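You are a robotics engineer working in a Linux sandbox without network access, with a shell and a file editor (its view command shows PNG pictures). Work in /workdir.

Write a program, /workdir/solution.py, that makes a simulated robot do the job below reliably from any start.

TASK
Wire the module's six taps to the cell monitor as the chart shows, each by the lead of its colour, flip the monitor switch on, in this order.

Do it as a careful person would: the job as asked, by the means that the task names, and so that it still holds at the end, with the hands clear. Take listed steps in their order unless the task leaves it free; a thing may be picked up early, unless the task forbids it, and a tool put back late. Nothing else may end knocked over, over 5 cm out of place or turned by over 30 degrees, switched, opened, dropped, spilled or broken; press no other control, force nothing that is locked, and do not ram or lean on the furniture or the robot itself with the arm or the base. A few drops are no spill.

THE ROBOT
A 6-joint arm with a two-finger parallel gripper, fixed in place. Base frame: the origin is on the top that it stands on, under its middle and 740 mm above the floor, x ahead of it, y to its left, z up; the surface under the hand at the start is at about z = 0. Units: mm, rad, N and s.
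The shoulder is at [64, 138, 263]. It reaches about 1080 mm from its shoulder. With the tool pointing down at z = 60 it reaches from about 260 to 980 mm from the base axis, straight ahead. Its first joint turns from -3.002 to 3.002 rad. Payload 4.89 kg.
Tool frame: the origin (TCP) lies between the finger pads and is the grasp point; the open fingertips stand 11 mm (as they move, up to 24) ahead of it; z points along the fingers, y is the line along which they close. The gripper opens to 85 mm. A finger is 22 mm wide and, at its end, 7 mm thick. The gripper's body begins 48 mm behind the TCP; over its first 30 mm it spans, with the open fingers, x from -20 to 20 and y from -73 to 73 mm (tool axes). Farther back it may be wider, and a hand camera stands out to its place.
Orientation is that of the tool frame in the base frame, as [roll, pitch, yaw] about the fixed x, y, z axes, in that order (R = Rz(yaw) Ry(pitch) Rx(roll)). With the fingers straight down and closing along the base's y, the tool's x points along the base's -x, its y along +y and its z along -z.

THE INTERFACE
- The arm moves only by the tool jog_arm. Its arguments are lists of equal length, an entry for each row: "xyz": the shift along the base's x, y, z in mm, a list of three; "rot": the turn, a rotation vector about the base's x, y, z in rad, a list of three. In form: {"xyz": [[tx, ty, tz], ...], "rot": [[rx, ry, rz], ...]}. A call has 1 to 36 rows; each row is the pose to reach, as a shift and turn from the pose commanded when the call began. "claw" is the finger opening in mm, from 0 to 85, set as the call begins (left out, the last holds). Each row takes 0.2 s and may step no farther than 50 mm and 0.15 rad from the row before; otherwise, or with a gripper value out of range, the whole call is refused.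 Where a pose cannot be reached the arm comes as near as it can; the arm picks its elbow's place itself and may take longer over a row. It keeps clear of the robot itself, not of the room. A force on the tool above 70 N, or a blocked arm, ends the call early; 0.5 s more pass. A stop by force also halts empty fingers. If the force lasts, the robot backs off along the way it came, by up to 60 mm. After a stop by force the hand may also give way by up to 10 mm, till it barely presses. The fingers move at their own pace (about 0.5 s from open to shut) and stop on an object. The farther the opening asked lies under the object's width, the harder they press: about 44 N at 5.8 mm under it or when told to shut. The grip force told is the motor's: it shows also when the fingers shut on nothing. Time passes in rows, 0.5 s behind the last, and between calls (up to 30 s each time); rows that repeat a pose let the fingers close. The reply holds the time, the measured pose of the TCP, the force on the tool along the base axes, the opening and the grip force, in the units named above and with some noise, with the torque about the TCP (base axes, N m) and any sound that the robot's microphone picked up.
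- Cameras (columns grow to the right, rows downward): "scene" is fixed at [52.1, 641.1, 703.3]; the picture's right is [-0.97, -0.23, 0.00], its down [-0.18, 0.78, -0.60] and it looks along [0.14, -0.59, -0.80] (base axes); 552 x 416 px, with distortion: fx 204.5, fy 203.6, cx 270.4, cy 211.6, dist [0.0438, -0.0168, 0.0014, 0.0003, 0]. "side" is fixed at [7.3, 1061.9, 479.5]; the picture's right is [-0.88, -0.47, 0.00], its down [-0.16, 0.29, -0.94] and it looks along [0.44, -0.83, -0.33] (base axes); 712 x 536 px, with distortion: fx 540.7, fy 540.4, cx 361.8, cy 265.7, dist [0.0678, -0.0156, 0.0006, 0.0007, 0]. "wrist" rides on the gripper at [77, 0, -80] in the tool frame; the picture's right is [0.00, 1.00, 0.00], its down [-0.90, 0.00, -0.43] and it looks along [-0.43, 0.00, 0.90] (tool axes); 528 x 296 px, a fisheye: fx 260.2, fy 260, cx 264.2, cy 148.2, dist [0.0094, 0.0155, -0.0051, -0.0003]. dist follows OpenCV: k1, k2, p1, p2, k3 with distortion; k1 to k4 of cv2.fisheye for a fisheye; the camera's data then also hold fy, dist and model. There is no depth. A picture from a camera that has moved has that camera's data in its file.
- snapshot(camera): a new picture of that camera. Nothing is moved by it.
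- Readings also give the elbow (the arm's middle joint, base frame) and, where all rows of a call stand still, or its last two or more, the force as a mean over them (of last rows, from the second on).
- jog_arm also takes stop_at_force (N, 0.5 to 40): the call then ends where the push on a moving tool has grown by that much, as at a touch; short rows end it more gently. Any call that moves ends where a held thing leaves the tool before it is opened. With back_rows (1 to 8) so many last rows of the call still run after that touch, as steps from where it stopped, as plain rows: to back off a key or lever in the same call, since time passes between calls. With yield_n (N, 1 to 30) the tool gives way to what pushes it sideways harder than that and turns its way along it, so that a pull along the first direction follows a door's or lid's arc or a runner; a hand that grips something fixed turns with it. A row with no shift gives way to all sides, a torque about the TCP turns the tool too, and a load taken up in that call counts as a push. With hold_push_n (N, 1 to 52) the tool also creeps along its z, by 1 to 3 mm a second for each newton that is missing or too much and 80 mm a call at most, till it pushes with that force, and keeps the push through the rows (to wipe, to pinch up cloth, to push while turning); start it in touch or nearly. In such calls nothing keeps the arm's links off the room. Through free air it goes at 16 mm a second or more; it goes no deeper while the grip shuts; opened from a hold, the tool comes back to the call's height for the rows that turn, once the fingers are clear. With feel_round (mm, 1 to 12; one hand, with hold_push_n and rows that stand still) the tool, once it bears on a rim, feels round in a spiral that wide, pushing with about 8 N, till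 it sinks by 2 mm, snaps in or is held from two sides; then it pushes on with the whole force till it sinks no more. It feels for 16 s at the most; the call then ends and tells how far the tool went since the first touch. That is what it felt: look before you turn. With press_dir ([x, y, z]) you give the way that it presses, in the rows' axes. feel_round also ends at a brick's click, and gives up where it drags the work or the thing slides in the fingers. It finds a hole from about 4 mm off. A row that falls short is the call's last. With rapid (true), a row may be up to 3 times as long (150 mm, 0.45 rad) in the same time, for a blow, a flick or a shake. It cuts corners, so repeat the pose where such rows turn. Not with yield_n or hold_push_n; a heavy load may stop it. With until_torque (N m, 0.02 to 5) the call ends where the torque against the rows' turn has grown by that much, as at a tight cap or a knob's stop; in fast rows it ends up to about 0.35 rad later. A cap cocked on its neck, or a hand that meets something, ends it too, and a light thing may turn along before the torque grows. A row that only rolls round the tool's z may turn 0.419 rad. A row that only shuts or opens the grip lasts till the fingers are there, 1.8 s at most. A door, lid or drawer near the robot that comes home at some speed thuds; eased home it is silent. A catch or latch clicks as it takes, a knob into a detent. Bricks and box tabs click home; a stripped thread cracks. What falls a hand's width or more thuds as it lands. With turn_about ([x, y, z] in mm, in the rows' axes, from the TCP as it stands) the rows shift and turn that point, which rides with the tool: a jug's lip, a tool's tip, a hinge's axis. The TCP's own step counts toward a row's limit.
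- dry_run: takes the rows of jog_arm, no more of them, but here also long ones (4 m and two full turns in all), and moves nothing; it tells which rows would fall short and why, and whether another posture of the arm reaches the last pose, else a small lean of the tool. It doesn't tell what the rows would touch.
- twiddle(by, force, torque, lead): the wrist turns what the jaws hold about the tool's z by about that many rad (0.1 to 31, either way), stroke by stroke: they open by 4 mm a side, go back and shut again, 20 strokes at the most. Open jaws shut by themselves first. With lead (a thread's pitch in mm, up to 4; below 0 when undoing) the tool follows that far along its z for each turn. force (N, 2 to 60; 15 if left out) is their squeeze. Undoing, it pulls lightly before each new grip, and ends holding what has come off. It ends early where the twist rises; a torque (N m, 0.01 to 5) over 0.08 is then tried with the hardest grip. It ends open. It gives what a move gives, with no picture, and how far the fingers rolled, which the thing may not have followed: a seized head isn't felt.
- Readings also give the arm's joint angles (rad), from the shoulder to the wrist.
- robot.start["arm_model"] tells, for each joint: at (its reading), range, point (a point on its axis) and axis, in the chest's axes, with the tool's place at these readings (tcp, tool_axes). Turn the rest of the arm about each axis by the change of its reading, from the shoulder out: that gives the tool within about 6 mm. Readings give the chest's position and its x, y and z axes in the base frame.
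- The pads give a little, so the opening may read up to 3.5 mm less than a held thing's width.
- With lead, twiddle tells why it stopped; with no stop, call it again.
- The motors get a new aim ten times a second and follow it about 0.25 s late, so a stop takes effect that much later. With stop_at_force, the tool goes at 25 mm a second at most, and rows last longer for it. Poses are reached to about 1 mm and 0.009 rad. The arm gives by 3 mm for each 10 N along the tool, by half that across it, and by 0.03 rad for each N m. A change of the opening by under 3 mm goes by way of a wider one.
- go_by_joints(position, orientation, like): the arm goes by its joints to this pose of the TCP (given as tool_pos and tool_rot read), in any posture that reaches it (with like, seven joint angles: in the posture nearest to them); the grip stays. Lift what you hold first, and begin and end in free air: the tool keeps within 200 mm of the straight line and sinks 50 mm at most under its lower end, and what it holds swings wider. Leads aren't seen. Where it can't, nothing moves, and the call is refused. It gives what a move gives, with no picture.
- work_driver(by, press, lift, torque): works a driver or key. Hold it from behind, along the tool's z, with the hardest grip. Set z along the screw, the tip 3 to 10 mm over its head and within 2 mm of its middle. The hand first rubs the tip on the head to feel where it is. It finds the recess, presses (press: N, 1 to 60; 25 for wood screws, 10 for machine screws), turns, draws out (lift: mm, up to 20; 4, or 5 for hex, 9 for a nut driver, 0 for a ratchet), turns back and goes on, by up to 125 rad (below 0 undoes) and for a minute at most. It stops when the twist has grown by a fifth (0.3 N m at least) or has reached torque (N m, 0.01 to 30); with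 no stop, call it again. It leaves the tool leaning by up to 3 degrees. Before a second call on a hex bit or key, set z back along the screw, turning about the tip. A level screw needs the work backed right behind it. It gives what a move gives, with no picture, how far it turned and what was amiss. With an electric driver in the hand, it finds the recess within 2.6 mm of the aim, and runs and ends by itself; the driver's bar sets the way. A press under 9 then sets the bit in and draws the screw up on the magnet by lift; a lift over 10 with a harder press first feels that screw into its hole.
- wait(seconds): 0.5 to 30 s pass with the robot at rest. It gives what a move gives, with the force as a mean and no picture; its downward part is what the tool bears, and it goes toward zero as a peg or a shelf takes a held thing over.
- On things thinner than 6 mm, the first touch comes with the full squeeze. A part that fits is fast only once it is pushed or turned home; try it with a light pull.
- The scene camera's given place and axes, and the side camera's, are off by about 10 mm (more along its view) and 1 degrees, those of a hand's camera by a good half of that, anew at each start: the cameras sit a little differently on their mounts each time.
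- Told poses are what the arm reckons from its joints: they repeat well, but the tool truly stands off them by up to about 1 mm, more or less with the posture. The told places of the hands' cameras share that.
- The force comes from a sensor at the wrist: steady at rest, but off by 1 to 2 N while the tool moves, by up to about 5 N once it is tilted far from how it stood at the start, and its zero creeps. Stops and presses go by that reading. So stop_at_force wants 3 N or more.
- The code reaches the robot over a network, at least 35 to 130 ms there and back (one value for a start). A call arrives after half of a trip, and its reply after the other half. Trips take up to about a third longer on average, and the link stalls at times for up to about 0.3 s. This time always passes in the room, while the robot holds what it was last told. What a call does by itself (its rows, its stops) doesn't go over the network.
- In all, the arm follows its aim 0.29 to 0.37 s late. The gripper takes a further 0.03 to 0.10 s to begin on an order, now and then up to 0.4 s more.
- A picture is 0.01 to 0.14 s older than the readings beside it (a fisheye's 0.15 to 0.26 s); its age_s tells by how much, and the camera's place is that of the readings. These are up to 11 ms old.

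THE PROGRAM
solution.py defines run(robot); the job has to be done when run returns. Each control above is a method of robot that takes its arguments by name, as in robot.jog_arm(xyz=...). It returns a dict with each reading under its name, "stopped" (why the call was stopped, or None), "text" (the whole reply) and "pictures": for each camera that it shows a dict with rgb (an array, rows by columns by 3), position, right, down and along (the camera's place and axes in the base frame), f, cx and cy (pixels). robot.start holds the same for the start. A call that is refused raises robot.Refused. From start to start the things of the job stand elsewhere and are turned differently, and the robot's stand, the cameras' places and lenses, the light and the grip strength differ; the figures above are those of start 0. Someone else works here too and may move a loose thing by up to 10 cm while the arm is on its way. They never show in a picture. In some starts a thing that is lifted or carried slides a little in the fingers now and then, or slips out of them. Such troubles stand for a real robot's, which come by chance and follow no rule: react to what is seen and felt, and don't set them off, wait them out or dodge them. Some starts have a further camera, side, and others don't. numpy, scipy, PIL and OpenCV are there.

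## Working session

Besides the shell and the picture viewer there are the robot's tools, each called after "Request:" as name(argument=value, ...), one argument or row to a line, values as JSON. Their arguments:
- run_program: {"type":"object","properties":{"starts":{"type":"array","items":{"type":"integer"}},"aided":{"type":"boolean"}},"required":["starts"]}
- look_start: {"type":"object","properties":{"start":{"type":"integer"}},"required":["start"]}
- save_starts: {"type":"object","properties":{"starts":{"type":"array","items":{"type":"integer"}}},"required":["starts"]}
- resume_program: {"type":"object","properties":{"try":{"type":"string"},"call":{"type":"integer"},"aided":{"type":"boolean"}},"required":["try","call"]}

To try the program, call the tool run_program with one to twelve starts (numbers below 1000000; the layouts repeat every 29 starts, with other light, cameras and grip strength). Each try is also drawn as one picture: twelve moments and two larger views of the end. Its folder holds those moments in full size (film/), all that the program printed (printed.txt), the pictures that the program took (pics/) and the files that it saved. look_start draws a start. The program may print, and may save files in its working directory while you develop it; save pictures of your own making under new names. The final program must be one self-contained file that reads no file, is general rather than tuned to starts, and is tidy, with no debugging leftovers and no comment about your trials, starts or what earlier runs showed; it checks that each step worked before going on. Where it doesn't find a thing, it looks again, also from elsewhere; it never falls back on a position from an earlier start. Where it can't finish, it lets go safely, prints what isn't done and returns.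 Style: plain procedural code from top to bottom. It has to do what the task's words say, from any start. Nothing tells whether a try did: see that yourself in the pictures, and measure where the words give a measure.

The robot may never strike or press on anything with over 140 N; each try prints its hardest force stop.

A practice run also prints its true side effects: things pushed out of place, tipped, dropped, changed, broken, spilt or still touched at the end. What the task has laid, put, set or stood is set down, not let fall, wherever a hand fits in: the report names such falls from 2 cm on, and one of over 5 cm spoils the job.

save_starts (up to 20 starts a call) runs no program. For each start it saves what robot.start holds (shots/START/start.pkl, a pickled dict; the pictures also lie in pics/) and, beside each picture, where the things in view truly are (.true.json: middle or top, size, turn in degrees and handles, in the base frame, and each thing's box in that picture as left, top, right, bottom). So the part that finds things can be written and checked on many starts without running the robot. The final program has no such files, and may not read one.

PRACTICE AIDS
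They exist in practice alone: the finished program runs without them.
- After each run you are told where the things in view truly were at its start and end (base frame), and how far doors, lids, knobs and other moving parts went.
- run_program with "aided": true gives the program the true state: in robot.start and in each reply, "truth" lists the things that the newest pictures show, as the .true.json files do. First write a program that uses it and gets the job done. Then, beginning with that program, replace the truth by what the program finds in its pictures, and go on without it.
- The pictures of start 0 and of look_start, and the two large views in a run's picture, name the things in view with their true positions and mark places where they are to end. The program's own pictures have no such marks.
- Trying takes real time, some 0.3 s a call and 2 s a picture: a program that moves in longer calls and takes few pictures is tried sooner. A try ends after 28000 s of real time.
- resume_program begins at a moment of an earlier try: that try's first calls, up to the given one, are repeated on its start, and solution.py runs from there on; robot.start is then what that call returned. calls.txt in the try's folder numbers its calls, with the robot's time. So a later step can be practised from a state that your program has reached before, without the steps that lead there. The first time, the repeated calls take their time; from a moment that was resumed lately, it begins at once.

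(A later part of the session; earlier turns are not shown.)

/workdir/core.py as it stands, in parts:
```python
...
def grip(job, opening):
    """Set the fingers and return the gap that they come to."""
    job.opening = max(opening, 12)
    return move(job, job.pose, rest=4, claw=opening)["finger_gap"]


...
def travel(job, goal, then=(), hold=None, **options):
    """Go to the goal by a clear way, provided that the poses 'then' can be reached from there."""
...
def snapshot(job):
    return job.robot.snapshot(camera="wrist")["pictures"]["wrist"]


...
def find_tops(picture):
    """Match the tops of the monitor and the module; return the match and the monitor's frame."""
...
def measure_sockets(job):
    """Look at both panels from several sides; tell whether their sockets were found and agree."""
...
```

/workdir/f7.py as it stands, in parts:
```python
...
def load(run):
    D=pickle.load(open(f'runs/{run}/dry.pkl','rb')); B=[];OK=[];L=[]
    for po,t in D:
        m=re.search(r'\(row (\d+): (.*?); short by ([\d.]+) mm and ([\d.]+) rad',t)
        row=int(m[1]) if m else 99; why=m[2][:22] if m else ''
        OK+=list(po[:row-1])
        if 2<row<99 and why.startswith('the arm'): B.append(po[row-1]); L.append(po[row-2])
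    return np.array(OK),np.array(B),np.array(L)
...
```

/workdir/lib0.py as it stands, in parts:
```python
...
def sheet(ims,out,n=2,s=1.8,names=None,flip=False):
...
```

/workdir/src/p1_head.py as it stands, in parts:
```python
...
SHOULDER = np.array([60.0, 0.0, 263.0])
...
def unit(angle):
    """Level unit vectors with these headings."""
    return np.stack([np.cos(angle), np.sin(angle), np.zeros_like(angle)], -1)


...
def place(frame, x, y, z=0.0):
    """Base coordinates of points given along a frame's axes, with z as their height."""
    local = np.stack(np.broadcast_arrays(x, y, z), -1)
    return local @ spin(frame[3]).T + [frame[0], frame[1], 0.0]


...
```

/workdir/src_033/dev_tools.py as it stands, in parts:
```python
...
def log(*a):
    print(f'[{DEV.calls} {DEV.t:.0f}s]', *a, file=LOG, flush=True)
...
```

```bash
cd /workdir; cut -c1-170 runs/036_start101/log.txt; python - <<'E'
import pickle,glob
from e1 import *
S=pickle.load(open('runs/036_start101/shots.pkl','rb'))
print([s['call'] for s in S])
sheet([s['pic']['rgb'] for s in S[-6:]],'v.png',s=1.1)
E
```

```text
[328 625s] search green [([58.2, -217.1, 20.2], 0.87)] truth 
[332 630s]  hover ([58.7, -216.9, 20.7], 0.87, 'd', 22, 'ypr', [0.0, 3.0, 0.0], 'cost', 1.5, '', '')
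[334 636s]    ground 7.6 9.1
[339 643s]  take_up True gap 11.5
[343 679s]    taut 466.5524006167385 [-1.5, -2.4, -0.9] False
[352 698s] search green [([-165.8, 351.7, 107.5], 0.85)] truth 
[360 710s]  hover ([-165.0, 346.2, 107.6], 0.83, 'd', 22, 'ypr', [0.0, 3.0, 0.0], 'cost', 3.0, '', '')
[362 716s]    ground -0.4 -0.2
[367 723s]  take_up True gap 11.2
[369 728s]    drawn [-148.96  309.13   95.  ] 0.0
[374 735s]    before [-18.4  -0.2  -0. ] F [-0.  1. -0.] gap 11.2 
[375 738s]    pushed [-1.9  0.5 -0.1] F [-2.  1.  2.] gap 11.2 
[376 740s]    home -18.0
[378 744s]  plug_in ('module', 5) True roll -6
[328, 332, 343, 352, 357, 360, 374, 381, 384]
```

View /workdir/v.png

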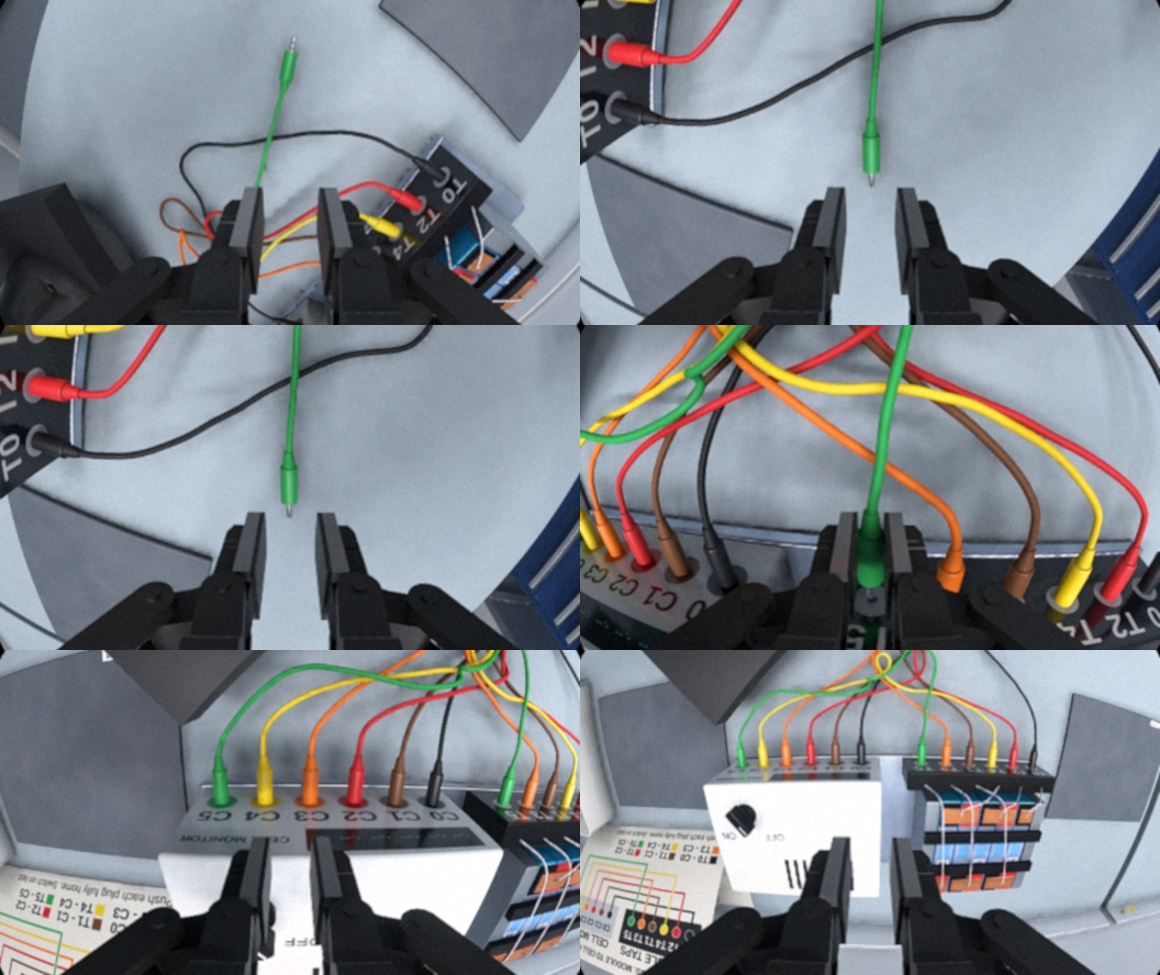

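```bash
cd /workdir && cat > x10.py <<'E'
traced_rings=find_rings
def find_rings(picture,mount,name,panel,search):
    r=traced_rings(picture,mount,name,panel,search); log(name,[x[0] for x in r]); return r
def test(job):
    job.opening=22; job.seated[('monitor',5)]=None; grip(job,20)
    log(job.panels)
    middle=place(job.panels['monitor'],60.,120.)-SHOULDER; bearing=np.arctan2(middle[1],middle[0])
    travel(job, np.r_[SHOULDER[:2] + 380 * unit(bearing)[:2], 380, bearing, 0, 0]); log(find_tops(snapshot(job)))
    log(measure_sockets(job)); log(job.panels)
E
python mkres.py 033_start101 325 x10.py
```

```text
(no output)
```

Request:
resume_program(
  try="033_start101",
  call=325,
)

```text
start 101: the program ran to its end; ended at 650 s after 25 calls; force stops 0; side effects: none; picture: runs/037_start101/film.png
truly, at the start (base frame, mm): black lead middle [618.0, 293.0, 10.0]; black plug middle [507.0, 210.0, 14.0], turned 135.0 degrees; black plug middle [536.0, 182.0, 14.0], turned 135.0 degrees; brown lead middle [720.0, 192.0, 10.0]; brown plug middle [610.0, 109.0, 14.0], turned 135.0 degrees; brown plug middle [638.0, 81.0, 14.0], turned 135.0 degrees; red lead middle [669.0, 243.0, 10.0]; red plug middle [559.0, 159.0, 14.0], turned 135.0 degrees; red plug middle [587.0, 131.0, 14.0], turned 135.0 degrees; orange lead middle [36.0, -405.0, 10.0]; orange plug middle [119.0, -294.0, 14.0], turned -45.0 degrees; orange plug middle [147.0, -322.0, 14.0], turned -45.0 degrees; yellow lead middle [-15.0, -354.0, 10.0]; yellow plug middle [68.0, -243.0, 14.0], turned -45.0 degrees; yellow plug middle [96.0, -272.0, 14.0], turned -45.0 degrees; green lead middle [87.0, -456.0, 10.0]
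truly, at the end (base frame, mm): black lead middle [310.0, 47.0, 22.0]; black plug middle [312.0, -125.0, 50.0], turned -133.0 degrees; black plug middle [481.0, 59.0, 50.0], turned -132.0 degrees; brown lead middle [268.0, -9.0, 28.0]; brown plug middle [288.0, -150.0, 50.0], turned 45.0 degrees; brown plug middle [412.0, -16.0, 50.0], turned -132.0 degrees; red lead middle [301.0, -14.0, 35.0]; red plug middle [265.0, -174.0, 50.0], turned -134.0 degrees; red plug middle [457.0, 33.0, 50.0], turned -132.0 degrees; orange lead middle [249.0, -50.0, 37.0]; orange plug middle [389.0, -41.0, 50.0], turned 47.0 degrees; orange plug middle [243.0, -200.0, 50.0], turned -133.0 degrees; yellow lead middle [270.0, -55.0, 46.0]; yellow plug middle [220.0, -225.0, 50.0], turned 47.0 degrees; yellow plug middle [435.0, 9.0, 50.0], turned -132.0 degrees; green lead middle [63.0, -267.0, 18.0]
```

```bash
cd /workdir; cut -c1-200 runs/037_start101/log.txt; python - <<'E'
import pickle,glob
from e1 import *
S=pickle.load(open('runs/037_start101/shots.pkl','rb'))
sheet([s['pic']['rgb'] for s in S[1:7]],'v.png',s=1.1)
E
```

```text
[326 624s] {'monitor': array([ 261.61, -196.01,   49.97,   -0.75]), 'module': array([430.61, -12.17,  50.06,  -0.75])}
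[329 629s] (np.float32(0.7916349), array([ 247.28, -192.31,   50.  ,   -0.75]))
[332 634s] monitor [0, 1, 2, 3, 4, 5]
[335 636s] module []
[338 639s] module []
[341 642s] module []
[344 645s] monitor [0, 1, 3]
[347 647s] monitor [0, 1, 2, 3, 5]
[350 650s] monitor [2, 3, 4, 5]
[350 650s] False
[350 650s] {'monitor': array([ 261.62, -196.26,   49.79,   -0.75]), 'module': array([430.61, -12.17,  50.  ,  -0.75])}
```

View /workdir/v.png

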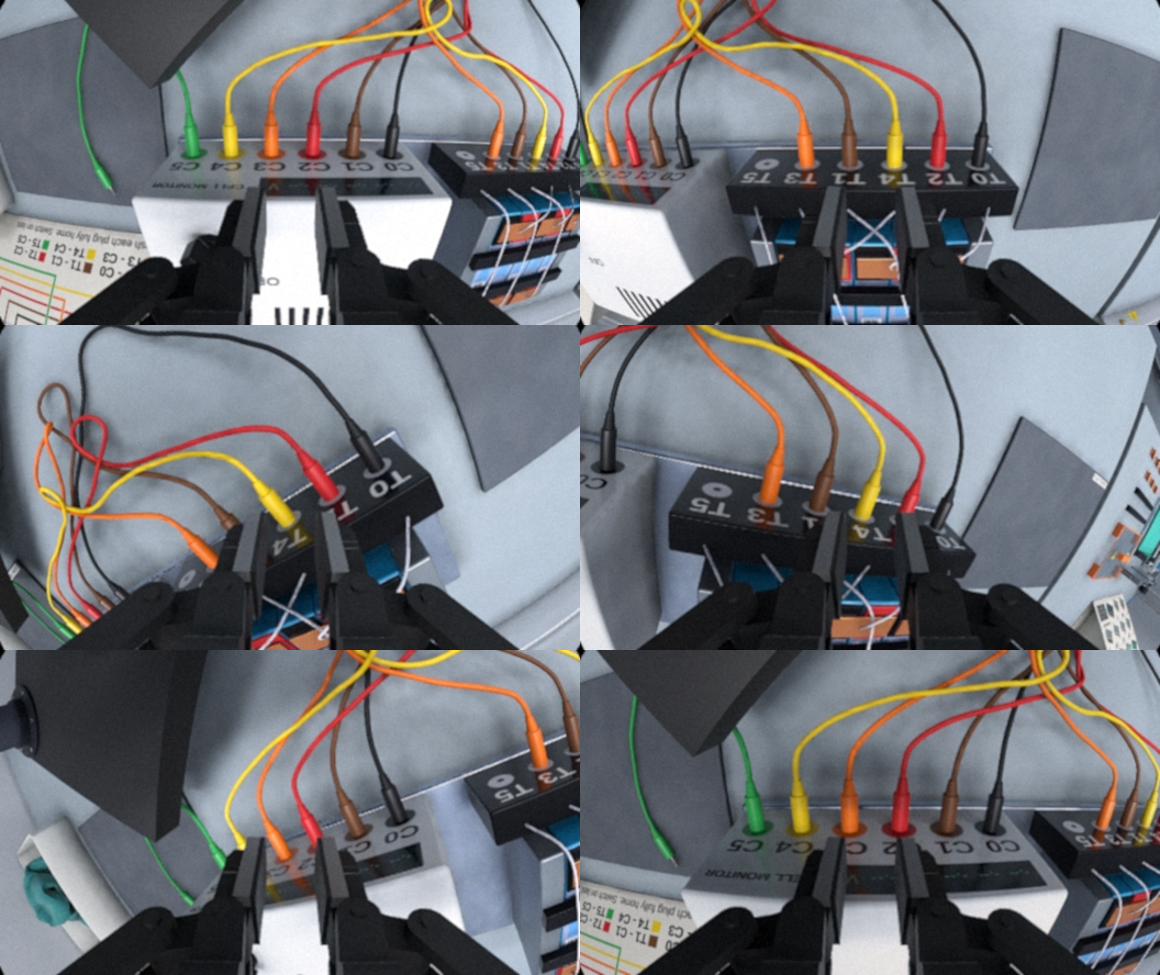

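```bash
cd /workdir; cat build.sh; wc -l src/*.py; cat src/p1_head.py src/p2_move.py
```

```text
#!/bin/sh
cd /workdir; cat src/p[1-8]_*.py > core.py; cat src/p[1-8]_*.py src/dev_tools.py src/t2.py > solution.py
   24 src/dev_tools.py
  247 src/p1_head.py
  148 src/p2_move.py
   63 src/p3_see.py
  146 src/p4_fixture.py
  160 src/p5_plugs.py
  127 src/p6_plan.py
  341 src/p7_handle.py
  107 src/p8_finish.py
   19 src/t1.py
   38 src/t2.py
 1420 total
"""Wire the module's six taps to the cell monitor, then turn the monitor's switch on.

A pose is [x, y, z, yaw, pitch, roll]: the TCP in the base frame, the heading of a plug between
the fingers, the hand's lean back toward its camera, and its roll about that plug.
A frame is [x, y, z, yaw]: for a panel, the middle of its socket row and the way into it; for a
plug, the place where its pin leaves its body and the way that the pin points.
"""
import re
from types import SimpleNamespace

import cv2
import numpy as np
from scipy.ndimage import distance_transform_edt
from scipy.optimize import least_squares
from scipy.sparse.csgraph import dijkstra
from scipy.spatial.transform import Rotation

# The chart: lead n joins tap Tn to input Cn. Seen from the front, the taps stand in this order.
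COLOURS = ("black", "brown", "red", "orange", "yellow", "green")
TAP_ORDER = (0, 2, 4, 1, 3, 5)
HUES = (None, 22, 0, 20, 45, 135)

# Sizes of the parts, in mm.
SOCKET_Y = 85.0 - 34.0 * np.arange(6)
SOCKET_Z = 50.0
RING_RADIUS = {"monitor": 12.0, "module": 10.0}
MODULE_Y = 250.0
MONITOR_TOP, MODULE_TOP, KNOB_TOP = 125.0, 108.0, 152.0
KNOB = np.array([39.5, -55.0])
KNOB_OFF, KNOB_ON = np.radians(33.0), np.radians(-35.0)
BODY, PIN, CONE, RADIUS = 26.0, 14.0, 10.0, 6.0
CABLE_RADIUS, CABLE_REACH, CABLE_STEP = 2.5, 410.0, 6.0
TIP = 24.5
MAT = 8.0
HOVER = 70.0
HANG = 650.0
AWKWARD = 14.0
STANDOFF = 5.0
RELEASE = 16.0
SNAG, PUSH = 8.0, 19.0
TRAVEL_COST = np.array([1, 1, 1, 80, 150, 150])
HANGING_POINT = np.array([60.0, 0.0, 30.0])
CAMERA = np.array([77.0, 0.0, -80.0])
SHOULDER = np.array([60.0, 0.0, 263.0])
MAST = np.array([-87.0, -165.0])

# A plug's outline in its frame, as points and the way inward, each x + iy: front, flanks, cone and cable.
OUTLINE = np.array([[y * 1j, -1] for y in np.linspace(-4.5, 4.5, 6)]
                   + [[x + y * side * 1j, -side * 1j] for side in (-1, 1) for x, y in (
                       (-2, 6), (-7, 6), (-11, 6), (-15, 6), (-19, 6), (-23, 6), (-29, 4.2), (-32, 3.5),
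                       (-35, 2.7), (-38, 2.4), (-41, 2.4), (-44, 2.4))])
MATCH = 0.55
SOFT = 0.08

# Where to look for the leads, in the monitor's frame.
SEARCH_SPOTS = [(-40, 440), (-40, -190), (-110, 330), (-110, 130), (-110, -70), (-40, 580), (-40, -330),
                (-200, 440), (-200, -190), (100, 480), (-240, 130)]

# Where to let down a hanging plug, from its lead's tap: on the mat beyond the module, or before the monitor.
FAR_LANDING, NEAR_LANDING = (-35.0, 280.0), (-115.0, -290.0)

# Solids as [x from, x to, y from, y to, z from, z to].
STAND = [-120, 150, -215, 130, 68, 100]
MONITOR = [[0, 168, -110, 110, 0, MONITOR_TOP], [24, 55, -70, -40, MONITOR_TOP, 134]]
MODULE = [[0, 23, -105, 105, 0, 88], [23, 180, -92, 92, 0, 120]]
BASE_PLATE = [-8, 190, -122, 368, 0, 12]
CHART_AND_BIN = [[130, 330, -520, -130, 0, 60], [160, 330, -520, -130, 60, 140], [200, 330, -520, -130, 140, 290],
                 [-120, 130, -640, -450, 0, 110]]
HAND = [[-19.5, 19.5, -65, 65, -103, -48], [-34, 34, -34, 34, -240, -103], [-53, -20, -16, 16, -121, -83],
        [66, 100, -14, 14, -120, -80]]

# The links of the shut fingers as [half depth, half width, z from, z to].
LINKS = [[14.5, 24, -20, -10], [15.5, 34, -30, -20], [17.5, 46, -48, -30]]


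class Unfinished(Exception):
    """A step that could not be done."""


# ---------------------------------------------------------------- geometry

def unit(angle):
    """Level unit vectors with these headings."""
    return np.stack([np.cos(angle), np.sin(angle), np.zeros_like(angle)], -1)


def spin(angle):
    return Rotation.from_euler("z", angle).as_matrix()


def wrap(angle):
    return (angle + np.pi) % (2 * np.pi) - np.pi


def dot(a, b):
    return np.sum(a * b, -1)


def place(frame, x, y, z=0.0):
    """Base coordinates of points given along a frame's axes, with z as their height."""
    local = np.stack(np.broadcast_arrays(x, y, z), -1)
    return local @ spin(frame[3]).T + [frame[0], frame[1], 0.0]


def local(frame, points):
    """The reverse of place."""
    return (points - np.array([frame[0], frame[1], 0.0])) @ spin(frame[3])


def axes(poses):
    """The tool's axes, as columns, at these poses."""
    angles = poses[..., [3, 5, 4]] * [1, 1, -1]
    matrix = Rotation.from_euler("ZXY", angles.reshape(-1, 3)).as_matrix()
    return matrix.reshape(poses.shape[:-1] + (3, 3)) * [-1, 1, -1]


def poses_with(points, held_at, yaw, pitch, roll):
    """The poses that bring the tool's point held_at onto these points."""
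    angles = np.stack(np.broadcast_arrays(yaw, pitch, roll), -1).astype(float)
    poses = np.concatenate([np.zeros_like(angles), angles], -1)
    poses[..., :3] = points - dot(axes(poses), np.asarray(held_at, float)[..., None, :])
    return poses


def shifted(poses, by):
    return poses + np.r_[by, 0.0, 0.0, 0.0]


def backed(poses, by):
    """Poses drawn back along the fingers."""
    return np.concatenate([poses[..., :3] - by * axes(poses)[..., 2], poses[..., 3:]], -1)


def grid(*values):
    """Every combination of these values, as one flat array for each."""
    return [part.ravel() for part in np.meshgrid(*values, indexing="ij")]


def solid(limits, frame=(0.0, 0.0, 0.0, 0.0)):
    """A box in a frame, as its middle, axes and half sizes."""
    limits = np.reshape(limits, (3, 2)).astype(float)
    return place(frame, *limits.mean(1)), spin(frame[3]), np.diff(limits)[:, 0] / 2


def hand_parts(opening):
    pad, finger = opening / 2 + 7, opening / 2 + 13.5
    links = [[-x, x, -min(y + opening / 2, 73), min(y + opening / 2, 73), z0, z1] for x, y, z0, z1 in LINKS]
    return [[-11, 11, -pad, pad, 0, TIP], [-12, 12, -finger, finger, -10, TIP - 3]] + links + HAND


def clearance(poses, parts, solids):
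    """For each pose, the least gap up to 20 mm between the hand's parts and the solids, by separating axes."""
    if not len(poses):
        return np.zeros(0)
    limits = np.reshape(parts, (-1, 3, 2))
    halves = np.diff(limits)[..., 0] / 2
    tool = axes(poses)
    middles = poses[:, None, :3] + limits.mean(2) @ tool.transpose(0, 2, 1)
    gaps = np.full(len(poses), 20.0)
    for middle, frame, half in solids:
        offsets = (middles - middle) @ frame
        pose, part = np.nonzero((abs(offsets) - half).max(-1) < np.linalg.norm(halves, axis=1) + 20)
        own = (frame.T @ tool[pose]).transpose(0, 2, 1)
        fixed = np.broadcast_to(np.eye(3), own.shape)
        crossed = np.cross(own[:, :, None], fixed[:, None]).reshape(-1, 9, 3) + 1e-9
        ways = np.concatenate([own, fixed, crossed / np.linalg.norm(crossed, axis=-1, keepdims=True)], 1)
        apart = (abs(dot(ways, offsets[pose, part, None])) - abs(ways) @ half
                 - dot(abs(ways @ own.transpose(0, 2, 1)), halves[part, None]))
        np.minimum.at(gaps, pose, apart.max(1))
    return gaps


def to_segment(points, start, end):
    span = end - start
    share = np.clip(dot(points - start, span) / (dot(span, span) + 1e-9), 0, 1)
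    return np.linalg.norm(points - start - share[:, None] * span, axis=-1)


def distance(points, solids):
    """How far these points are from the nearest of the solids."""
    gaps = [np.linalg.norm(np.maximum(abs((points - middle) @ frame) - half, 0), axis=-1) for middle, frame, half in solids]
    return np.min(gaps, 0) if gaps else np.full(points.shape[:-1], np.inf)


def slack(job, poses):
    """For each pose, about how many mm the arm has to spare before it meets itself, the bench or a joint's end."""
    tool = axes(poses)
    along = tool[:, :, 2]
    wrist = poses[:, :3] - 242 * along
    radius = np.maximum(np.linalg.norm((wrist - SHOULDER)[:, :2], axis=1), 135)
    first = np.arctan2(wrist[:, 1], wrist[:, 0] - SHOULDER[0]) - np.arcsin(134 / radius)
    ahead, aside = unit(first), unit(first + np.pi / 2)
    link = np.cross(aside, along)
    link /= np.linalg.norm(link, axis=-1, keepdims=True)
    knuckle = wrist + (-100 if job.flipped else 100) * link
    out, up = dot(knuckle - SHOULDER, ahead), knuckle[:, 2] - SHOULDER[2]
    span = np.hypot(out, up)
    bend = np.arccos(np.clip((span ** 2 - 425 ** 2 - 392 ** 2) / (2 * 425 * 392), -1, 1))
    second = np.arctan2(out, up) - np.arctan2(392 * np.sin(bend), 425 + 392 * np.cos(bend))
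    fourth = second + bend - np.arctan2(link[:, 2], -dot(link, ahead)) - np.pi * job.flipped
    last = np.arctan2(dot(tool[:, :, 0], np.cross(along, link)), dot(tool[:, :, 0], link))
    last = first - poses[:, 3] + wrap(last - first + poses[:, 3]) + np.pi * job.flipped
    root = SHOULDER + 138 * aside
    elbow = root + 425 * (np.sin(second)[:, None] * ahead + np.cos(second)[:, None] * [0, 0, 1])
    body, lens, foot = wrist + 160 * along, poses[:, :3] + tool @ [85, 0, -100], SHOULDER - [0, 0, 160]
    forearm = distance(knuckle - np.multiply.outer([0, 70, 140], aside), bench_solids(job)).min(0)
    chain = [point[:, :2] for point in (elbow, elbow - 131 * aside, knuckle - 131 * aside, knuckle - 140 * aside)]
    return np.min([800 - span, 200 * (fourth + 1.12), 200 * (3.02 - abs(last)), 200 * (first + 2.2),
                   to_segment(knuckle, root, elbow) - 140, to_segment(wrist - 42 * along, root, elbow) - 110,
                   knuckle[:, 2] - (215 if job.flipped else 140), forearm - 58,
                   to_segment(body, SHOULDER, root) - 150, to_segment(body, foot, SHOULDER) - 160,
                   to_segment(lens, root, elbow) - 105, to_segment(lens, foot, SHOULDER) - 110,
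                   *[to_segment(MAST, start, end) - 94 for start, end in zip(chain, chain[1:])],
                   clearance(poses, hand_parts(16), [solid(STAND)]) - 1], 0)


def in_posture(job, flipped):
    """The job as it would be with the wrist flipped or not. Flipped, the arm folds less near its own base."""
    return SimpleNamespace(**{**vars(job), "flipped": flipped})


def bench_solids(job):
    """The module, the monitor and what else stands on the bench."""
    if not job.panels:
        return []
    monitor, module = job.panels["monitor"], job.panels["module"]
    bar = np.r_[place(monitor, *KNOB), monitor[3] + KNOB_OFF]
    return ([solid(box, monitor) for box in MONITOR + [BASE_PLATE] + CHART_AND_BIN]
            + [solid(box, module) for box in MODULE] + [solid([-18, 18, -6, 6, MONITOR_TOP, KNOB_TOP + 1], bar)])


def plug_solid(frame):
    return solid([-BODY - CONE / 2, 0, -5, 5, frame[2] - 4.5, frame[2] + 4.5], frame)


def socket_frame(job, socket):
    """The frame of a plug that is home in this socket, a pair of a panel's name and a lead's number."""
    name, lead = socket
    panel = job.panels[name]
    column = lead if name == "monitor" else TAP_ORDER.index(lead)
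    return np.r_[place(panel, 0.0, SOCKET_Y[column], panel[2]), panel[3]]


def obstacles(job):
    return bench_solids(job) + [plug_solid(socket_frame(job, socket)) for socket in job.seated]


# ---------------------------------------------------------------- motion

def measured(job, reply):
    """The pose that a reply tells, with its yaw counted on from the commanded one."""
    tool = Rotation.from_euler("xyz", reply["tool_rot"]).as_matrix() * [-1, 1, -1]
    yaw, roll, pitch = Rotation.from_matrix(tool).as_euler("ZXY")
    return np.r_[reply["tool_pos"], job.pose[3] + wrap(yaw - job.pose[3]), -pitch, roll]


def rows_through(start, stops, step):
    """Poses at most a step apart from the start through the stops, with a rest at each stop."""
    rows = []
    for stop in stops:
        change = stop - start
        count = int(np.ceil(max(np.linalg.norm(change[:3]) / step, np.linalg.norm(change[3:]) / 0.12)))
        if count:
            rows += [start + change * (k + 1) / count for k in range(count)] + [stop] * 2
        start = stop
    return np.array(rows or [start])


def as_jog(start, rows):
    """Rows as shifts and turns from the start."""
    turns = Rotation.from_matrix(axes(rows) @ axes(start).T).as_rotvec()
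    for k in range(1, len(turns)):
        other = turns[k] * (1 - 2 * np.pi / (np.linalg.norm(turns[k]) + 1e-9))
        if np.linalg.norm(other - turns[k - 1]) < np.linalg.norm(turns[k] - turns[k - 1]):
            turns[k] = other
    return {"xyz": (rows[:, :3] - start[:3]).tolist(), "rot": turns.tolist()}


def move(job, *stops, step=40.0, rest=1, **options):
    """Go straight through the stops. The last reply is returned; job.arrived tells how it ended."""
    rows = rows_through(job.pose, stops, step)
    rows = np.vstack([rows[:-1]] + [stops[-1]] * (rest - 1)) if len(rows) > 1 else np.repeat(rows, rest, 0)
    while len(rows):
        too_far = np.flatnonzero(np.linalg.norm(rows[:, 3:] - job.pose[3:], axis=1) > 2.4)
        count = min(36, len(rows), *too_far[:1])
        reply = job.robot.jog_arm(**as_jog(job.pose, rows[:count]), **options)
        job.pose, rows = rows[count - 1], rows[count:]
        job.heard.update(re.findall(r"\w+", " ".join(re.findall(r"^heard.*", reply["text"], re.MULTILINE))))
        job.arrived = not reply["stopped"] and "out of reach" not in reply["text"]
        if not job.arrived or "hold_push_n" in options:
            job.pose = measured(job, reply)
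            break
    job.reading = reply
    return reply


def grip(job, opening):
    """Set the fingers and return the gap that they come to."""
    job.opening = max(opening, 12)
    return move(job, job.pose, rest=4, claw=opening)["finger_gap"]


def within_reach(job, stops):
    """Ask the arm whether it can pass through these stops."""
    rows = rows_through(job.pose, stops, 60.0)
    rows = rows[np.unique(np.linspace(0, len(rows) - 1, 36).round().astype(int))]
    try:
        return "short" not in job.robot.dry_run(**as_jog(job.pose, rows))["text"]
    except job.robot.Refused:
        return False


def route(job, goal, hold, wary):
    """The shortest clear way to the goal through random poses, as its stops, or None."""
    ends, solids, random = np.array([job.pose, goal]), obstacles(job), np.random.default_rng(wary)

    def gaps(poses):
        hand = clearance(poses, hand_parts(job.opening), solids)
        return np.minimum(hand, clearance(poses, hold.parts, solids + [solid(STAND)])) if hold else hand

    end_gaps, end_slacks = gaps(ends), slack(job, ends)
    anchor = hold.anchor if hold else goal[:3]
    tether = max(hold.reach, *np.linalg.norm(ends[:, :3] - anchor, axis=1) + 20) if hold else np.inf

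    def clear(poses):
        offsets = poses[:, None] - ends
        away = np.maximum(np.linalg.norm(offsets * TRAVEL_COST, axis=2) - 25, 0)
        height = np.min(ends[:, 2] - 1 + np.linalg.norm(offsets[..., :2], axis=2), 1).clip(None, 100)
        spare = np.min(np.minimum(end_slacks - 1, 2) + 0.04 * wary * away, 1).clip(None, 2 + 6 * wary)
        room = np.min(np.minimum(end_gaps - 0.5, 12 - 4 * wary) + 0.3 / 3 ** wary * away, 1).clip(None, 12)
        return ((poses[:, 2] > height) & (np.linalg.norm(poses[:, :3] - anchor, axis=1) < tether)
                & (slack(job, poses) > spare) & (gaps(poses) > room))

    if clear(rows_through(job.pose, [goal], 8.0)).all():
        return [goal]
    nodes = ends[0] + random.uniform(-0.4, 1.4, (2000, 1)).clip(0, 1) * (ends[1] - ends[0])
    nodes[:, 2] += random.exponential(60, 2000)
    nodes += random.normal(0, [110, 110, 0, 0.4, 0.25, 0.35], (2000, 6)) * random.uniform(0, 1, (2000, 1)) ** 2
    nodes = np.vstack([backed(ends, rise) for rise in (35, 70, 105)] + [nodes])
    nodes = np.vstack([ends, nodes[clear(nodes)][:130 + 60 * wary]])
    a, b = np.triu_indices(len(nodes), 1)
    for share in (0.5, 0.2, 0.8):
        keep = clear(nodes[a] + share * (nodes[b] - nodes[a]))
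        a, b = a[keep], b[keep]
    lengths = np.full((len(nodes), len(nodes)), np.inf)
    lengths[a, b] = lengths[b, a] = np.linalg.norm((nodes[a] - nodes[b]) * TRAVEL_COST, axis=1) + 30
    checked = set()
    for _ in range(1000):
        parents, path = dijkstra(lengths, indices=1, return_predecessors=True)[1], [0]
        if parents[0] < 0:
            return None
        while path[-1] != 1:
            path.append(parents[path[-1]])
        for a, b in set(zip(path, path[1:])) - checked:
            checked.add((a, b))
            if not clear(rows_through(nodes[a], [nodes[b]], 8.0)).all():
                lengths[a, b] = lengths[b, a] = np.inf
        if np.isfinite(lengths[path[:-1], path[1:]]).all():
            return list(nodes[path[1:]])
    return None


def travel(job, goal, then=(), hold=None, **options):
    """Go to the goal by a clear way, provided that the poses 'then' can be reached from there."""
    for wary in range(3):
        stops = route(job, goal, hold, wary)
        if stops and within_reach(job, stops + list(then)):
            move(job, *stops, step=25.0 if hold else 40.0, rest=2, **options)
            return job.arrived
    return False


def tool_at(job, joints):
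    """The tool's position and orientation at these joint angles."""
    model = job.robot.start["arm_model"]
    position, tool = np.array(model["tcp"]), Rotation.from_matrix(np.transpose(model["tool_axes"]))
    for point, axis, change in list(zip(model["point"], model["axis"], joints - model["at"]))[::-1]:
        turn = Rotation.from_rotvec(np.multiply(axis, change))
        position, tool = point + turn.apply(position - point), turn * tool
    return {"position": (position + [0, 0, SHOULDER[2]]).tolist(), "orientation": tool.as_euler("xyz").tolist()}


def set_wrist(job, flipped):
    """Flip the wrist, or flip it back, high above the module and the monitor. Tells whether it is as asked."""
    if job.flipped != flipped:
        middle = place(job.panels["monitor"], 60.0, MODULE_Y / 2) - SHOULDER
        plain = np.array([np.arctan2(middle[1], middle[0]) - 0.35, 0.1, 0, 2.05, 2.15, np.pi / 2, -0.8])
        path = np.linspace(plain, plain + np.pi * np.array([0, 0, 0, 0, -1, -1, 1]), 6)[::1 if flipped else -1]
        if travel(job, np.r_[tool_at(job, path[0])["position"], plain[0] - plain[6], 0, 0]):
            for joints in path[1:]:
                job.reading = job.robot.go_by_joints(**tool_at(job, joints), like=joints.tolist())
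            job.pose, job.flipped = measured(job, job.reading), job.reading["joint angles"][5] < 0
    return job.flipped == flipped
```

```bash
cd /workdir; cat src/p7_handle.py
```

```text
# ---------------------------------------------------------------- handling a plug

def settle(job, pose):
    """Take out what the arm misses of this pose."""
    for _ in range(2):
        miss = pose - measured(job, job.reading)
        if np.linalg.norm(miss * [1, 1, 1, 50, 50, 50]) > 0.4:
            move(job, job.pose + miss, rest=2)


def touch(job, goal, force=4.0):
    """Creep toward the goal till something is met; return the pose reached."""
    return measured(job, move(job, goal, step=2.0, stop_at_force=force))


def holding(job, fits=False):
    """Whether the fingers are shut on a part of a lead; with 'fits', on the body of a plug."""
    return (10.0 if fits else 1.5) < job.reading["finger_gap"] < (13.0 if fits else 15.0)


def first_reached(job, grasps):
    """Bring the open fingers over the first of these grasps that the arm can reach, and return it."""
    for grasp in grasps:
        if grasp.opening != job.opening:
            grip(job, grasp.opening)
        if set_wrist(job, grasp.flipped) and travel(job, backed(grasp.pose, grasp.rise), then=[grasp.pose]):
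            return grasp
    return None


def hover_over(job, plug, socket, shun):
    """Bring the open fingers over a plug, following it if it has moved. Returns the plug and the grasp."""
    for _ in range(5):
        grasps = best_posture(job, fitting_grasps, plug, socket, shun)
        if grasps and grasps[0].trouble > AWKWARD:
            fetches = best_posture(job, fetching_grasps, plug, shun)
            grasps = [] if fetches and fetches[0].cost + 8 < grasps[0].trouble else grasps
        grasp = first_reached(job, grasps)
        if grasp is None:
            cable = on_lead(plug, 90.0)
            if go_to_view(job, cable[:3], cable[3] - np.pi / 2, 310):
                plug = seen_again(job, plug, cable) or plug
            return plug, first_reached(job, best_posture(job, fetching_grasps, plug, shun))
        before, plug = plug.frame, seen_again(job, plug, plug.frame)
        if plug is None:
            shun.append(grasp.pose)
            break
        turn = wrap(plug.frame[3] - before[3])
        if np.linalg.norm(plug.frame[:2] - before[:2]) < 5 and abs(turn) < 0.1:
            grasp.pose[3] += turn
            return plug, grasp
    return None, None


def hold_of(job, plug, grasp):
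    """Where the plug lies in the tool's axes, the boxes round it, and where the lead's other end is."""
    way = grasp.sense * along_plug(grasp.pose[4])
    points = grasp.point + np.linspace(min(grasp.depth - BODY - CONE, 0), grasp.depth + PIN, 4)[:, None] * way
    parts = [np.c_[np.minimum(a, b) - [0, 4, 4], np.maximum(a, b) + [0, 4, 4]].ravel() for a, b in zip(points, points[1:])]
    others = [socket_frame(job, socket) for socket in job.seated if socket[1] == plug.lead]
    others += [other.frame for other in job.loose if other.lead == plug.lead] + [plug.frame]
    return SimpleNamespace(front=grasp.point + grasp.depth * way, pitch=grasp.pose[4], yaw=grasp.pose[3], parts=parts,
                           depth=grasp.depth, sense=grasp.sense, fits=grasp.fits, lead=plug.lead, origin=plug.frame,
                           anchor=others[0][:3] - (BODY + CONE) * unit(others[0][3]),
                           reach=CABLE_REACH - max(grasp.depth - BODY - CONE, 0))


def take_up(job, plug, socket, shun):
    """Grip a lying lead and lift it. Returns how it is held, or None."""
    plug, grasp = hover_over(job, plug, socket, shun)
    job.fumbled = False
    if grasp is None:
        return None
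    shun.append(grasp.pose)
    sight = on_lead(plug, grasp.depth)[:3] - plug.eye

    def pose_on(ground):
        spot = plug.eye + sight * (ground + grasp.radius - plug.eye[2]) / sight[2]
        return poses_with(spot, grasp.point, *grasp.pose[3:])

    high, low = pose_on(MAT), pose_on(0.0)
    move(job, high + (high - low) * 2, step=20.0)
    tip = TIP - 57 + np.sqrt(57 ** 2 - (grasp.opening / 2 - 5) ** 2)
    for _ in range(2):
        reached = touch(job, high + (low - high) * 1.75)
        ground = reached[2] - lowest(reached[4], reached[5], grasp.opening, tip)
        PROBE(job, 'ground', None, round(ground, 1), round(ground_under(plug), 1))
        if ground < 0.7 or -2 < ground - MAT < 0.7:
            break
    if -2.5 < ground < min(MAT + 2, ground_under(plug) + 4.5 if grasp.depth <= BODY else np.inf):
        move(job, pose_on(ground), step=3.0, rest=2, stop_at_force=SNAG)
        settle(job, pose_on(ground))
        grip(job, 0)
        move(job, shifted(job.pose, [0, 0, 8]), backed(shifted(job.pose, [0, 0, 8]), 20), step=12.0)
        if holding(job):
            job.loose = [other for other in job.loose if other is not plug]
            return hold_of(job, plug, grasp)
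        touch(job, pose_on(ground))
        grip(job, grasp.opening)
    job.fumbled = grasp.depth <= BODY
    move(job, backed(job.pose, 30))
    return None


def let_go(job):
    """Lower the hand till it or its load touches, open it and draw it back."""
    touch(job, np.r_[job.pose[:2], lowest(job.pose[4], job.pose[5], 12) - 3, job.pose[3:]])
    move(job, shifted(job.pose, [0, 0, 1]))
    grip(job, 22)
    move(job, backed(job.pose, 30), step=15.0)


def set_down(job, hold):
    """Lay the held plug where it is easy to take up again."""
    for pose, frame in resting_places(job, hold):
        if travel(job, backed(pose, 30), then=[pose], hold=hold, stop_at_force=SNAG):
            move(job, shifted(pose, [0, 0, 12]), step=15.0)
            note_plug(job, hold.lead, frame)
            break
    let_go(job)


def carry_high(job, hold, spots, yaw):
    """Bring the hanging lead over one of these spots, the first if possible, stopping if it catches."""
    spot, pitch, roll = grid(np.arange(len(spots)), *2 * [np.radians([0, -15, 15, -30, 30, -45, 45])])
    poses = poses_with(np.c_[spots[spot], np.full(len(spot), HANG)], HANGING_POINT, yaw, pitch, roll)
    cost = np.hypot(pitch, roll) + 0.15 * spot + np.maximum(15 - slack(job, poses), 0)
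    for pose in poses[np.argsort(cost)[:16:2]]:
        if travel(job, pose, hold=hold, stop_at_force=SNAG) or not job.arrived:
            PROBE(job, 'aloft', None, local(job.panels['monitor'], job.pose[:3]), np.degrees(job.pose[3:]), job.arrived)
            return job.arrived
    return False


def take_along(job, hold):
    """Lift the lead till its other plug hangs, and let that plug down on the landing place."""
    tap = socket_frame(job, ("module", hold.lead))
    if (carry_high(job, hold, np.outer([1.25, 1.45, 1.0], job.pose[:2]), job.pose[3])
            and carry_high(job, hold, job.landing[None, :2], tap[3])):
        job.loose = [plug for plug in job.loose if plug.lead != hold.lead]
        note_plug(job, hold.lead, np.r_[job.landing, tap[3]])
        hold.anchor = job.landing
        travel(job, shifted(job.pose, [0, 0, -130]), hold=hold)
        travel(job, np.r_[place(tap, -60.0, 0.0, 170.0), tap[3], hold.pitch, 0], hold=hold)


def bearings_past(job, hold, socket):
    """Headings from a lead's seated plug past the socket of its held one that are clear of the stand, best first."""
    home = socket_frame(job, socket)
    across = np.sign((home[:3] - hold.anchor) @ unit(home[3] + np.pi / 2))
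    bearings = home[3] + across * np.radians(90 + np.array([16, 12, 20, 8, 24, 28, 32, 36, 40]))
    cable = np.r_[hold.anchor[:2], STAND[4]] + np.linspace(0, CABLE_REACH, 40)[:, None, None] * unit(bearings)
    return bearings[distance(cable, [solid(STAND)]).min(0) > 15]


def draw_out(job, hold, socket):
    """Pull the cable nearly straight past the socket, so that its slack comes to lie low and clear of the stand."""
    roll, height, bearing = grid(np.radians([0, -15, 15, -30, 30]), [95.0, 115.0], bearings_past(job, hold, socket))
    spots = hold.anchor[:2] + CABLE_REACH * unit(bearing)[:, :2]
    poses = np.c_[spots, height, np.tile([job.panels[socket[0]][3], hold.pitch], (len(roll), 1)), roll]
    for pose in poses[slack(job, poses) > 4][:3]:
        if travel(job, pose, hold=hold, stop_at_force=SNAG) or not job.arrived:
            return


def untwist(job, hold, socket):
    """Where a plug has to pass over its own cable by the stand, lay it down beyond its socket first; tell if so.

    That move twists the cable, which would rear up against the stand. Let go with the cable straight, the plug spins.
    """
    onward = socket_frame(job, socket)[:3] - hold.anchor
    if distance(hold.anchor, [solid(STAND)]) > 70 or (hold.origin[:3] - hold.anchor) @ onward > onward @ onward / 2:
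        return False
    for bearing in bearings_past(job, hold, socket):
        way = unit(bearing)
        pose = np.r_[hold.anchor[:2] + CABLE_REACH * way[:2], 80.0, bearing, hold.pitch, 0]
        taut, down = shifted(pose, 75 * way), shifted(pose, 40 * way - [0, 0, 60])
        if slack(job, np.array([pose, taut, down])).min() > 4:
            if travel(job, pose, then=[taut, down], hold=hold, stop_at_force=SNAG):
                touch(job, taut)
                PROBE(job, 'taut', None, np.linalg.norm(job.pose[:3] - hold.anchor), job.reading['contact_force'], job.arrived)
                move(job, shifted(job.pose, -12 * way))
                note_plug(job, hold.lead, job.pose)
                let_go(job)
                return True
    return False


def astray(job, seat):
    """Whether the hand is where it can't be with the pin in the hole, or has lost the plug or met something hard."""
    ahead, aside, _ = (measured(job, job.reading) - seat)[:3] @ spin(seat[3])
    return ahead > 5 or abs(aside) > 6 or not holding(job, True) or "limit" in (job.reading["stopped"] or "")


def work_in(job, seat):
    """Push on a plug whose pin is in the hole, lowering and raising the hand in case the plug is held askew."""
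    ahead = unit(seat[3])
    up = np.cross(ahead, axes(seat)[:, 1])
    first = -1 if (job.pose - seat)[:3] @ up > -1 else 1
    for way, count in ((0, 1), (first, 5), (-first, 7)):
        for _ in range(count):
            if "snap" in job.heard or astray(job, seat):
                return
            reply = move(job, shifted(job.pose, 2 * way * up), rest=4, hold_push_n=PUSH, press_dir=ahead.tolist())
            PROBE(job, 'worked', seat)
            if -way * np.dot(reply["contact_force"], up) > 16:
                break


def release(job):
    """Open the fingers at a socket and draw them back."""
    grip(job, RELEASE)
    move(job, backed(job.pose, 15), step=8.0)


def push_home(job, hold, socket):
    """Push the held plug the last bit into its socket, note it as seated and let it go."""
    move(job, job.pose, rest=5, hold_push_n=PUSH, press_dir=unit(job.panels[socket[0]][3]).tolist())
    PROBE(job, 'home', None, round(float(np.dot(job.reading['contact_force'], unit(job.pose[3]))),1))
    job.seated[socket] = SimpleNamespace(hold=hold, pose=job.pose, flipped=job.flipped)
    release(job)


def plug_in(job, hold, socket):
    """Carry the held plug to its socket and push it home. Tells whether it is in."""
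    seats, costs = (values[0] for values in seat_poses(job, socket, hold.front[None], np.array([hold.pitch])))
    ahead = unit(seats[0, 3])
    for seat in seats[np.argsort(costs)[:min(6, np.isfinite(costs).sum())]]:
        before = shifted(seat, -(PIN + STANDOFF) * ahead)
        if not holding(job, True) or travel(job, before, then=[seat], hold=hold):
            break
    else:
        return False
    if not holding(job, True):
        return False
    settle(job, before)
    PROBE(job, 'before', seat, socket, hold)
    job.heard.discard("snap")
    touch(job, shifted(job.pose, (PIN + STANDOFF + 10) * ahead), 15.0)
    PROBE(job, 'pushed', seat)
    tip = hold.front + PIN * along_plug(hold.pitch)
    for width in (4, 7):
        if "snap" not in job.heard and not astray(job, seat) and (job.pose - seat)[:3] @ ahead < -6:
            reply = move(job, job.pose, rest=3, hold_push_n=8.0, feel_round=width, press_dir=ahead.tolist())
            PROBE(job, 'felt', seat)
            move(job, poses_with(job.pose[:3] + axes(job.pose) @ tip, tip, *seat[3:]), step=2.0)
            if "sank" in (reply["stopped"] or ""):
                break
    work_in(job, seat)
    if "snap" in job.heard:
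        push_home(job, hold, socket)
        return True
    move(job, shifted(job.pose, ((before - job.pose)[:3] @ ahead) * ahead), before, step=5.0)
    return False


def grip_seated(job, socket, gap):
    """Grip a plug that stands out of its socket by this gap as it was gripped before, and strike it off.

    Returns what was noted of it, or None if the hand can't get there.
    """
    seat = job.seated.pop(socket)
    pose = shifted(seat.pose, -gap * unit(seat.pose[3]))
    grip(job, RELEASE)
    if set_wrist(job, seat.flipped) and travel(job, backed(pose, 15), then=[pose]):
        move(job, pose, step=5.0, rest=2, stop_at_force=SNAG)
        if job.arrived:
            grip(job, 0)
            return seat
        release(job)
    job.seated[socket] = seat
    return None


def pull_out(job, socket):
    """Take a plug out of its socket again and lay it down."""
    seat = grip_seated(job, socket, 0.0)
    if seat:
        move(job, shifted(job.pose, -(PIN + STANDOFF) * unit(seat.pose[3])), step=3.0)
        set_down(job, seat.hold)


def choose(job, plugs, free, shun):
    """The plug to go on with and its socket. Where the lead's other plug lies badly, set a landing place for it."""
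    plug, job.landing = max(plugs, key=lambda plug: local(job.panels["monitor"], plug.frame[:3])[0]), None
    if len(free) == 2:
        tap = socket_frame(job, free[1])
        options = [fitting_grasps(job, each, free[1], shun) for each in plugs]
        costs = [grasps[0].cost if grasps else np.inf for grasps in options]
        if len(plugs) < 2 or max(costs) > 1.5 * AWKWARD:
            plug = plugs[np.argmin(costs)] if np.isfinite(min(costs)) else plug
            onward = local(tap, plug.frame[:3])[1] < 0
            landing = place(tap, *(FAR_LANDING if onward else NEAR_LANDING), MAT + RADIUS)
            if distance(landing, [solid(STAND)]) > 170:
                job.landing = landing
                return plug, free[1]
    return plug, min(free, key=lambda socket: np.linalg.norm(socket_frame(job, socket)[:2] - plug.frame[:2]))


def handle(job, plug, socket, shun):
    """Take up a plug and put it into its socket, or else down in a better place. Tells whether it was taken up."""
    hold = take_up(job, plug, socket, shun)
    if hold is None:
        return False
    if hold.fits and any(lead == hold.lead for _, lead in job.seated):
        if untwist(job, hold, socket):
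            return True
        draw_out(job, hold, socket)
        PROBE(job, 'drawn', None, local(job.panels['monitor'], job.pose[:3]), np.degrees(job.pose[5]))
    elif hold.fits and job.landing is not None:
        take_along(job, hold)
    if not (hold.fits and plug_in(job, hold, socket)):
        if holding(job):
            set_down(job, hold)
        else:
            note_plug(job, plug.lead, job.pose)
            grip(job, 20)
    return True


def wire(job, lead):
    """Put the loose plugs of a lead into their sockets. If the second is not to be had, begin the lead anew."""
    sockets, shun, misses = [("monitor", lead), ("module", lead)], [], 0
    for _ in range(20):
        free = [socket for socket in sockets if socket not in job.seated]
        if not free:
            return
        plugs = search(job, lead, len(free))
        if len(free) == 1 and (not plugs or misses > 3):
            pull_out(job, next(socket for socket in sockets if socket in job.seated))
            misses = 0
        elif plugs:
            misses = 0 if handle(job, *choose(job, plugs, free, shun), shun) else misses + 1
        elif misses > 1:
            break
        else:
            misses += 1
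    if not all(socket in job.seated for socket in sockets):
        raise Unfinished(f"the {COLOURS[lead]} lead could not be plugged in")
```

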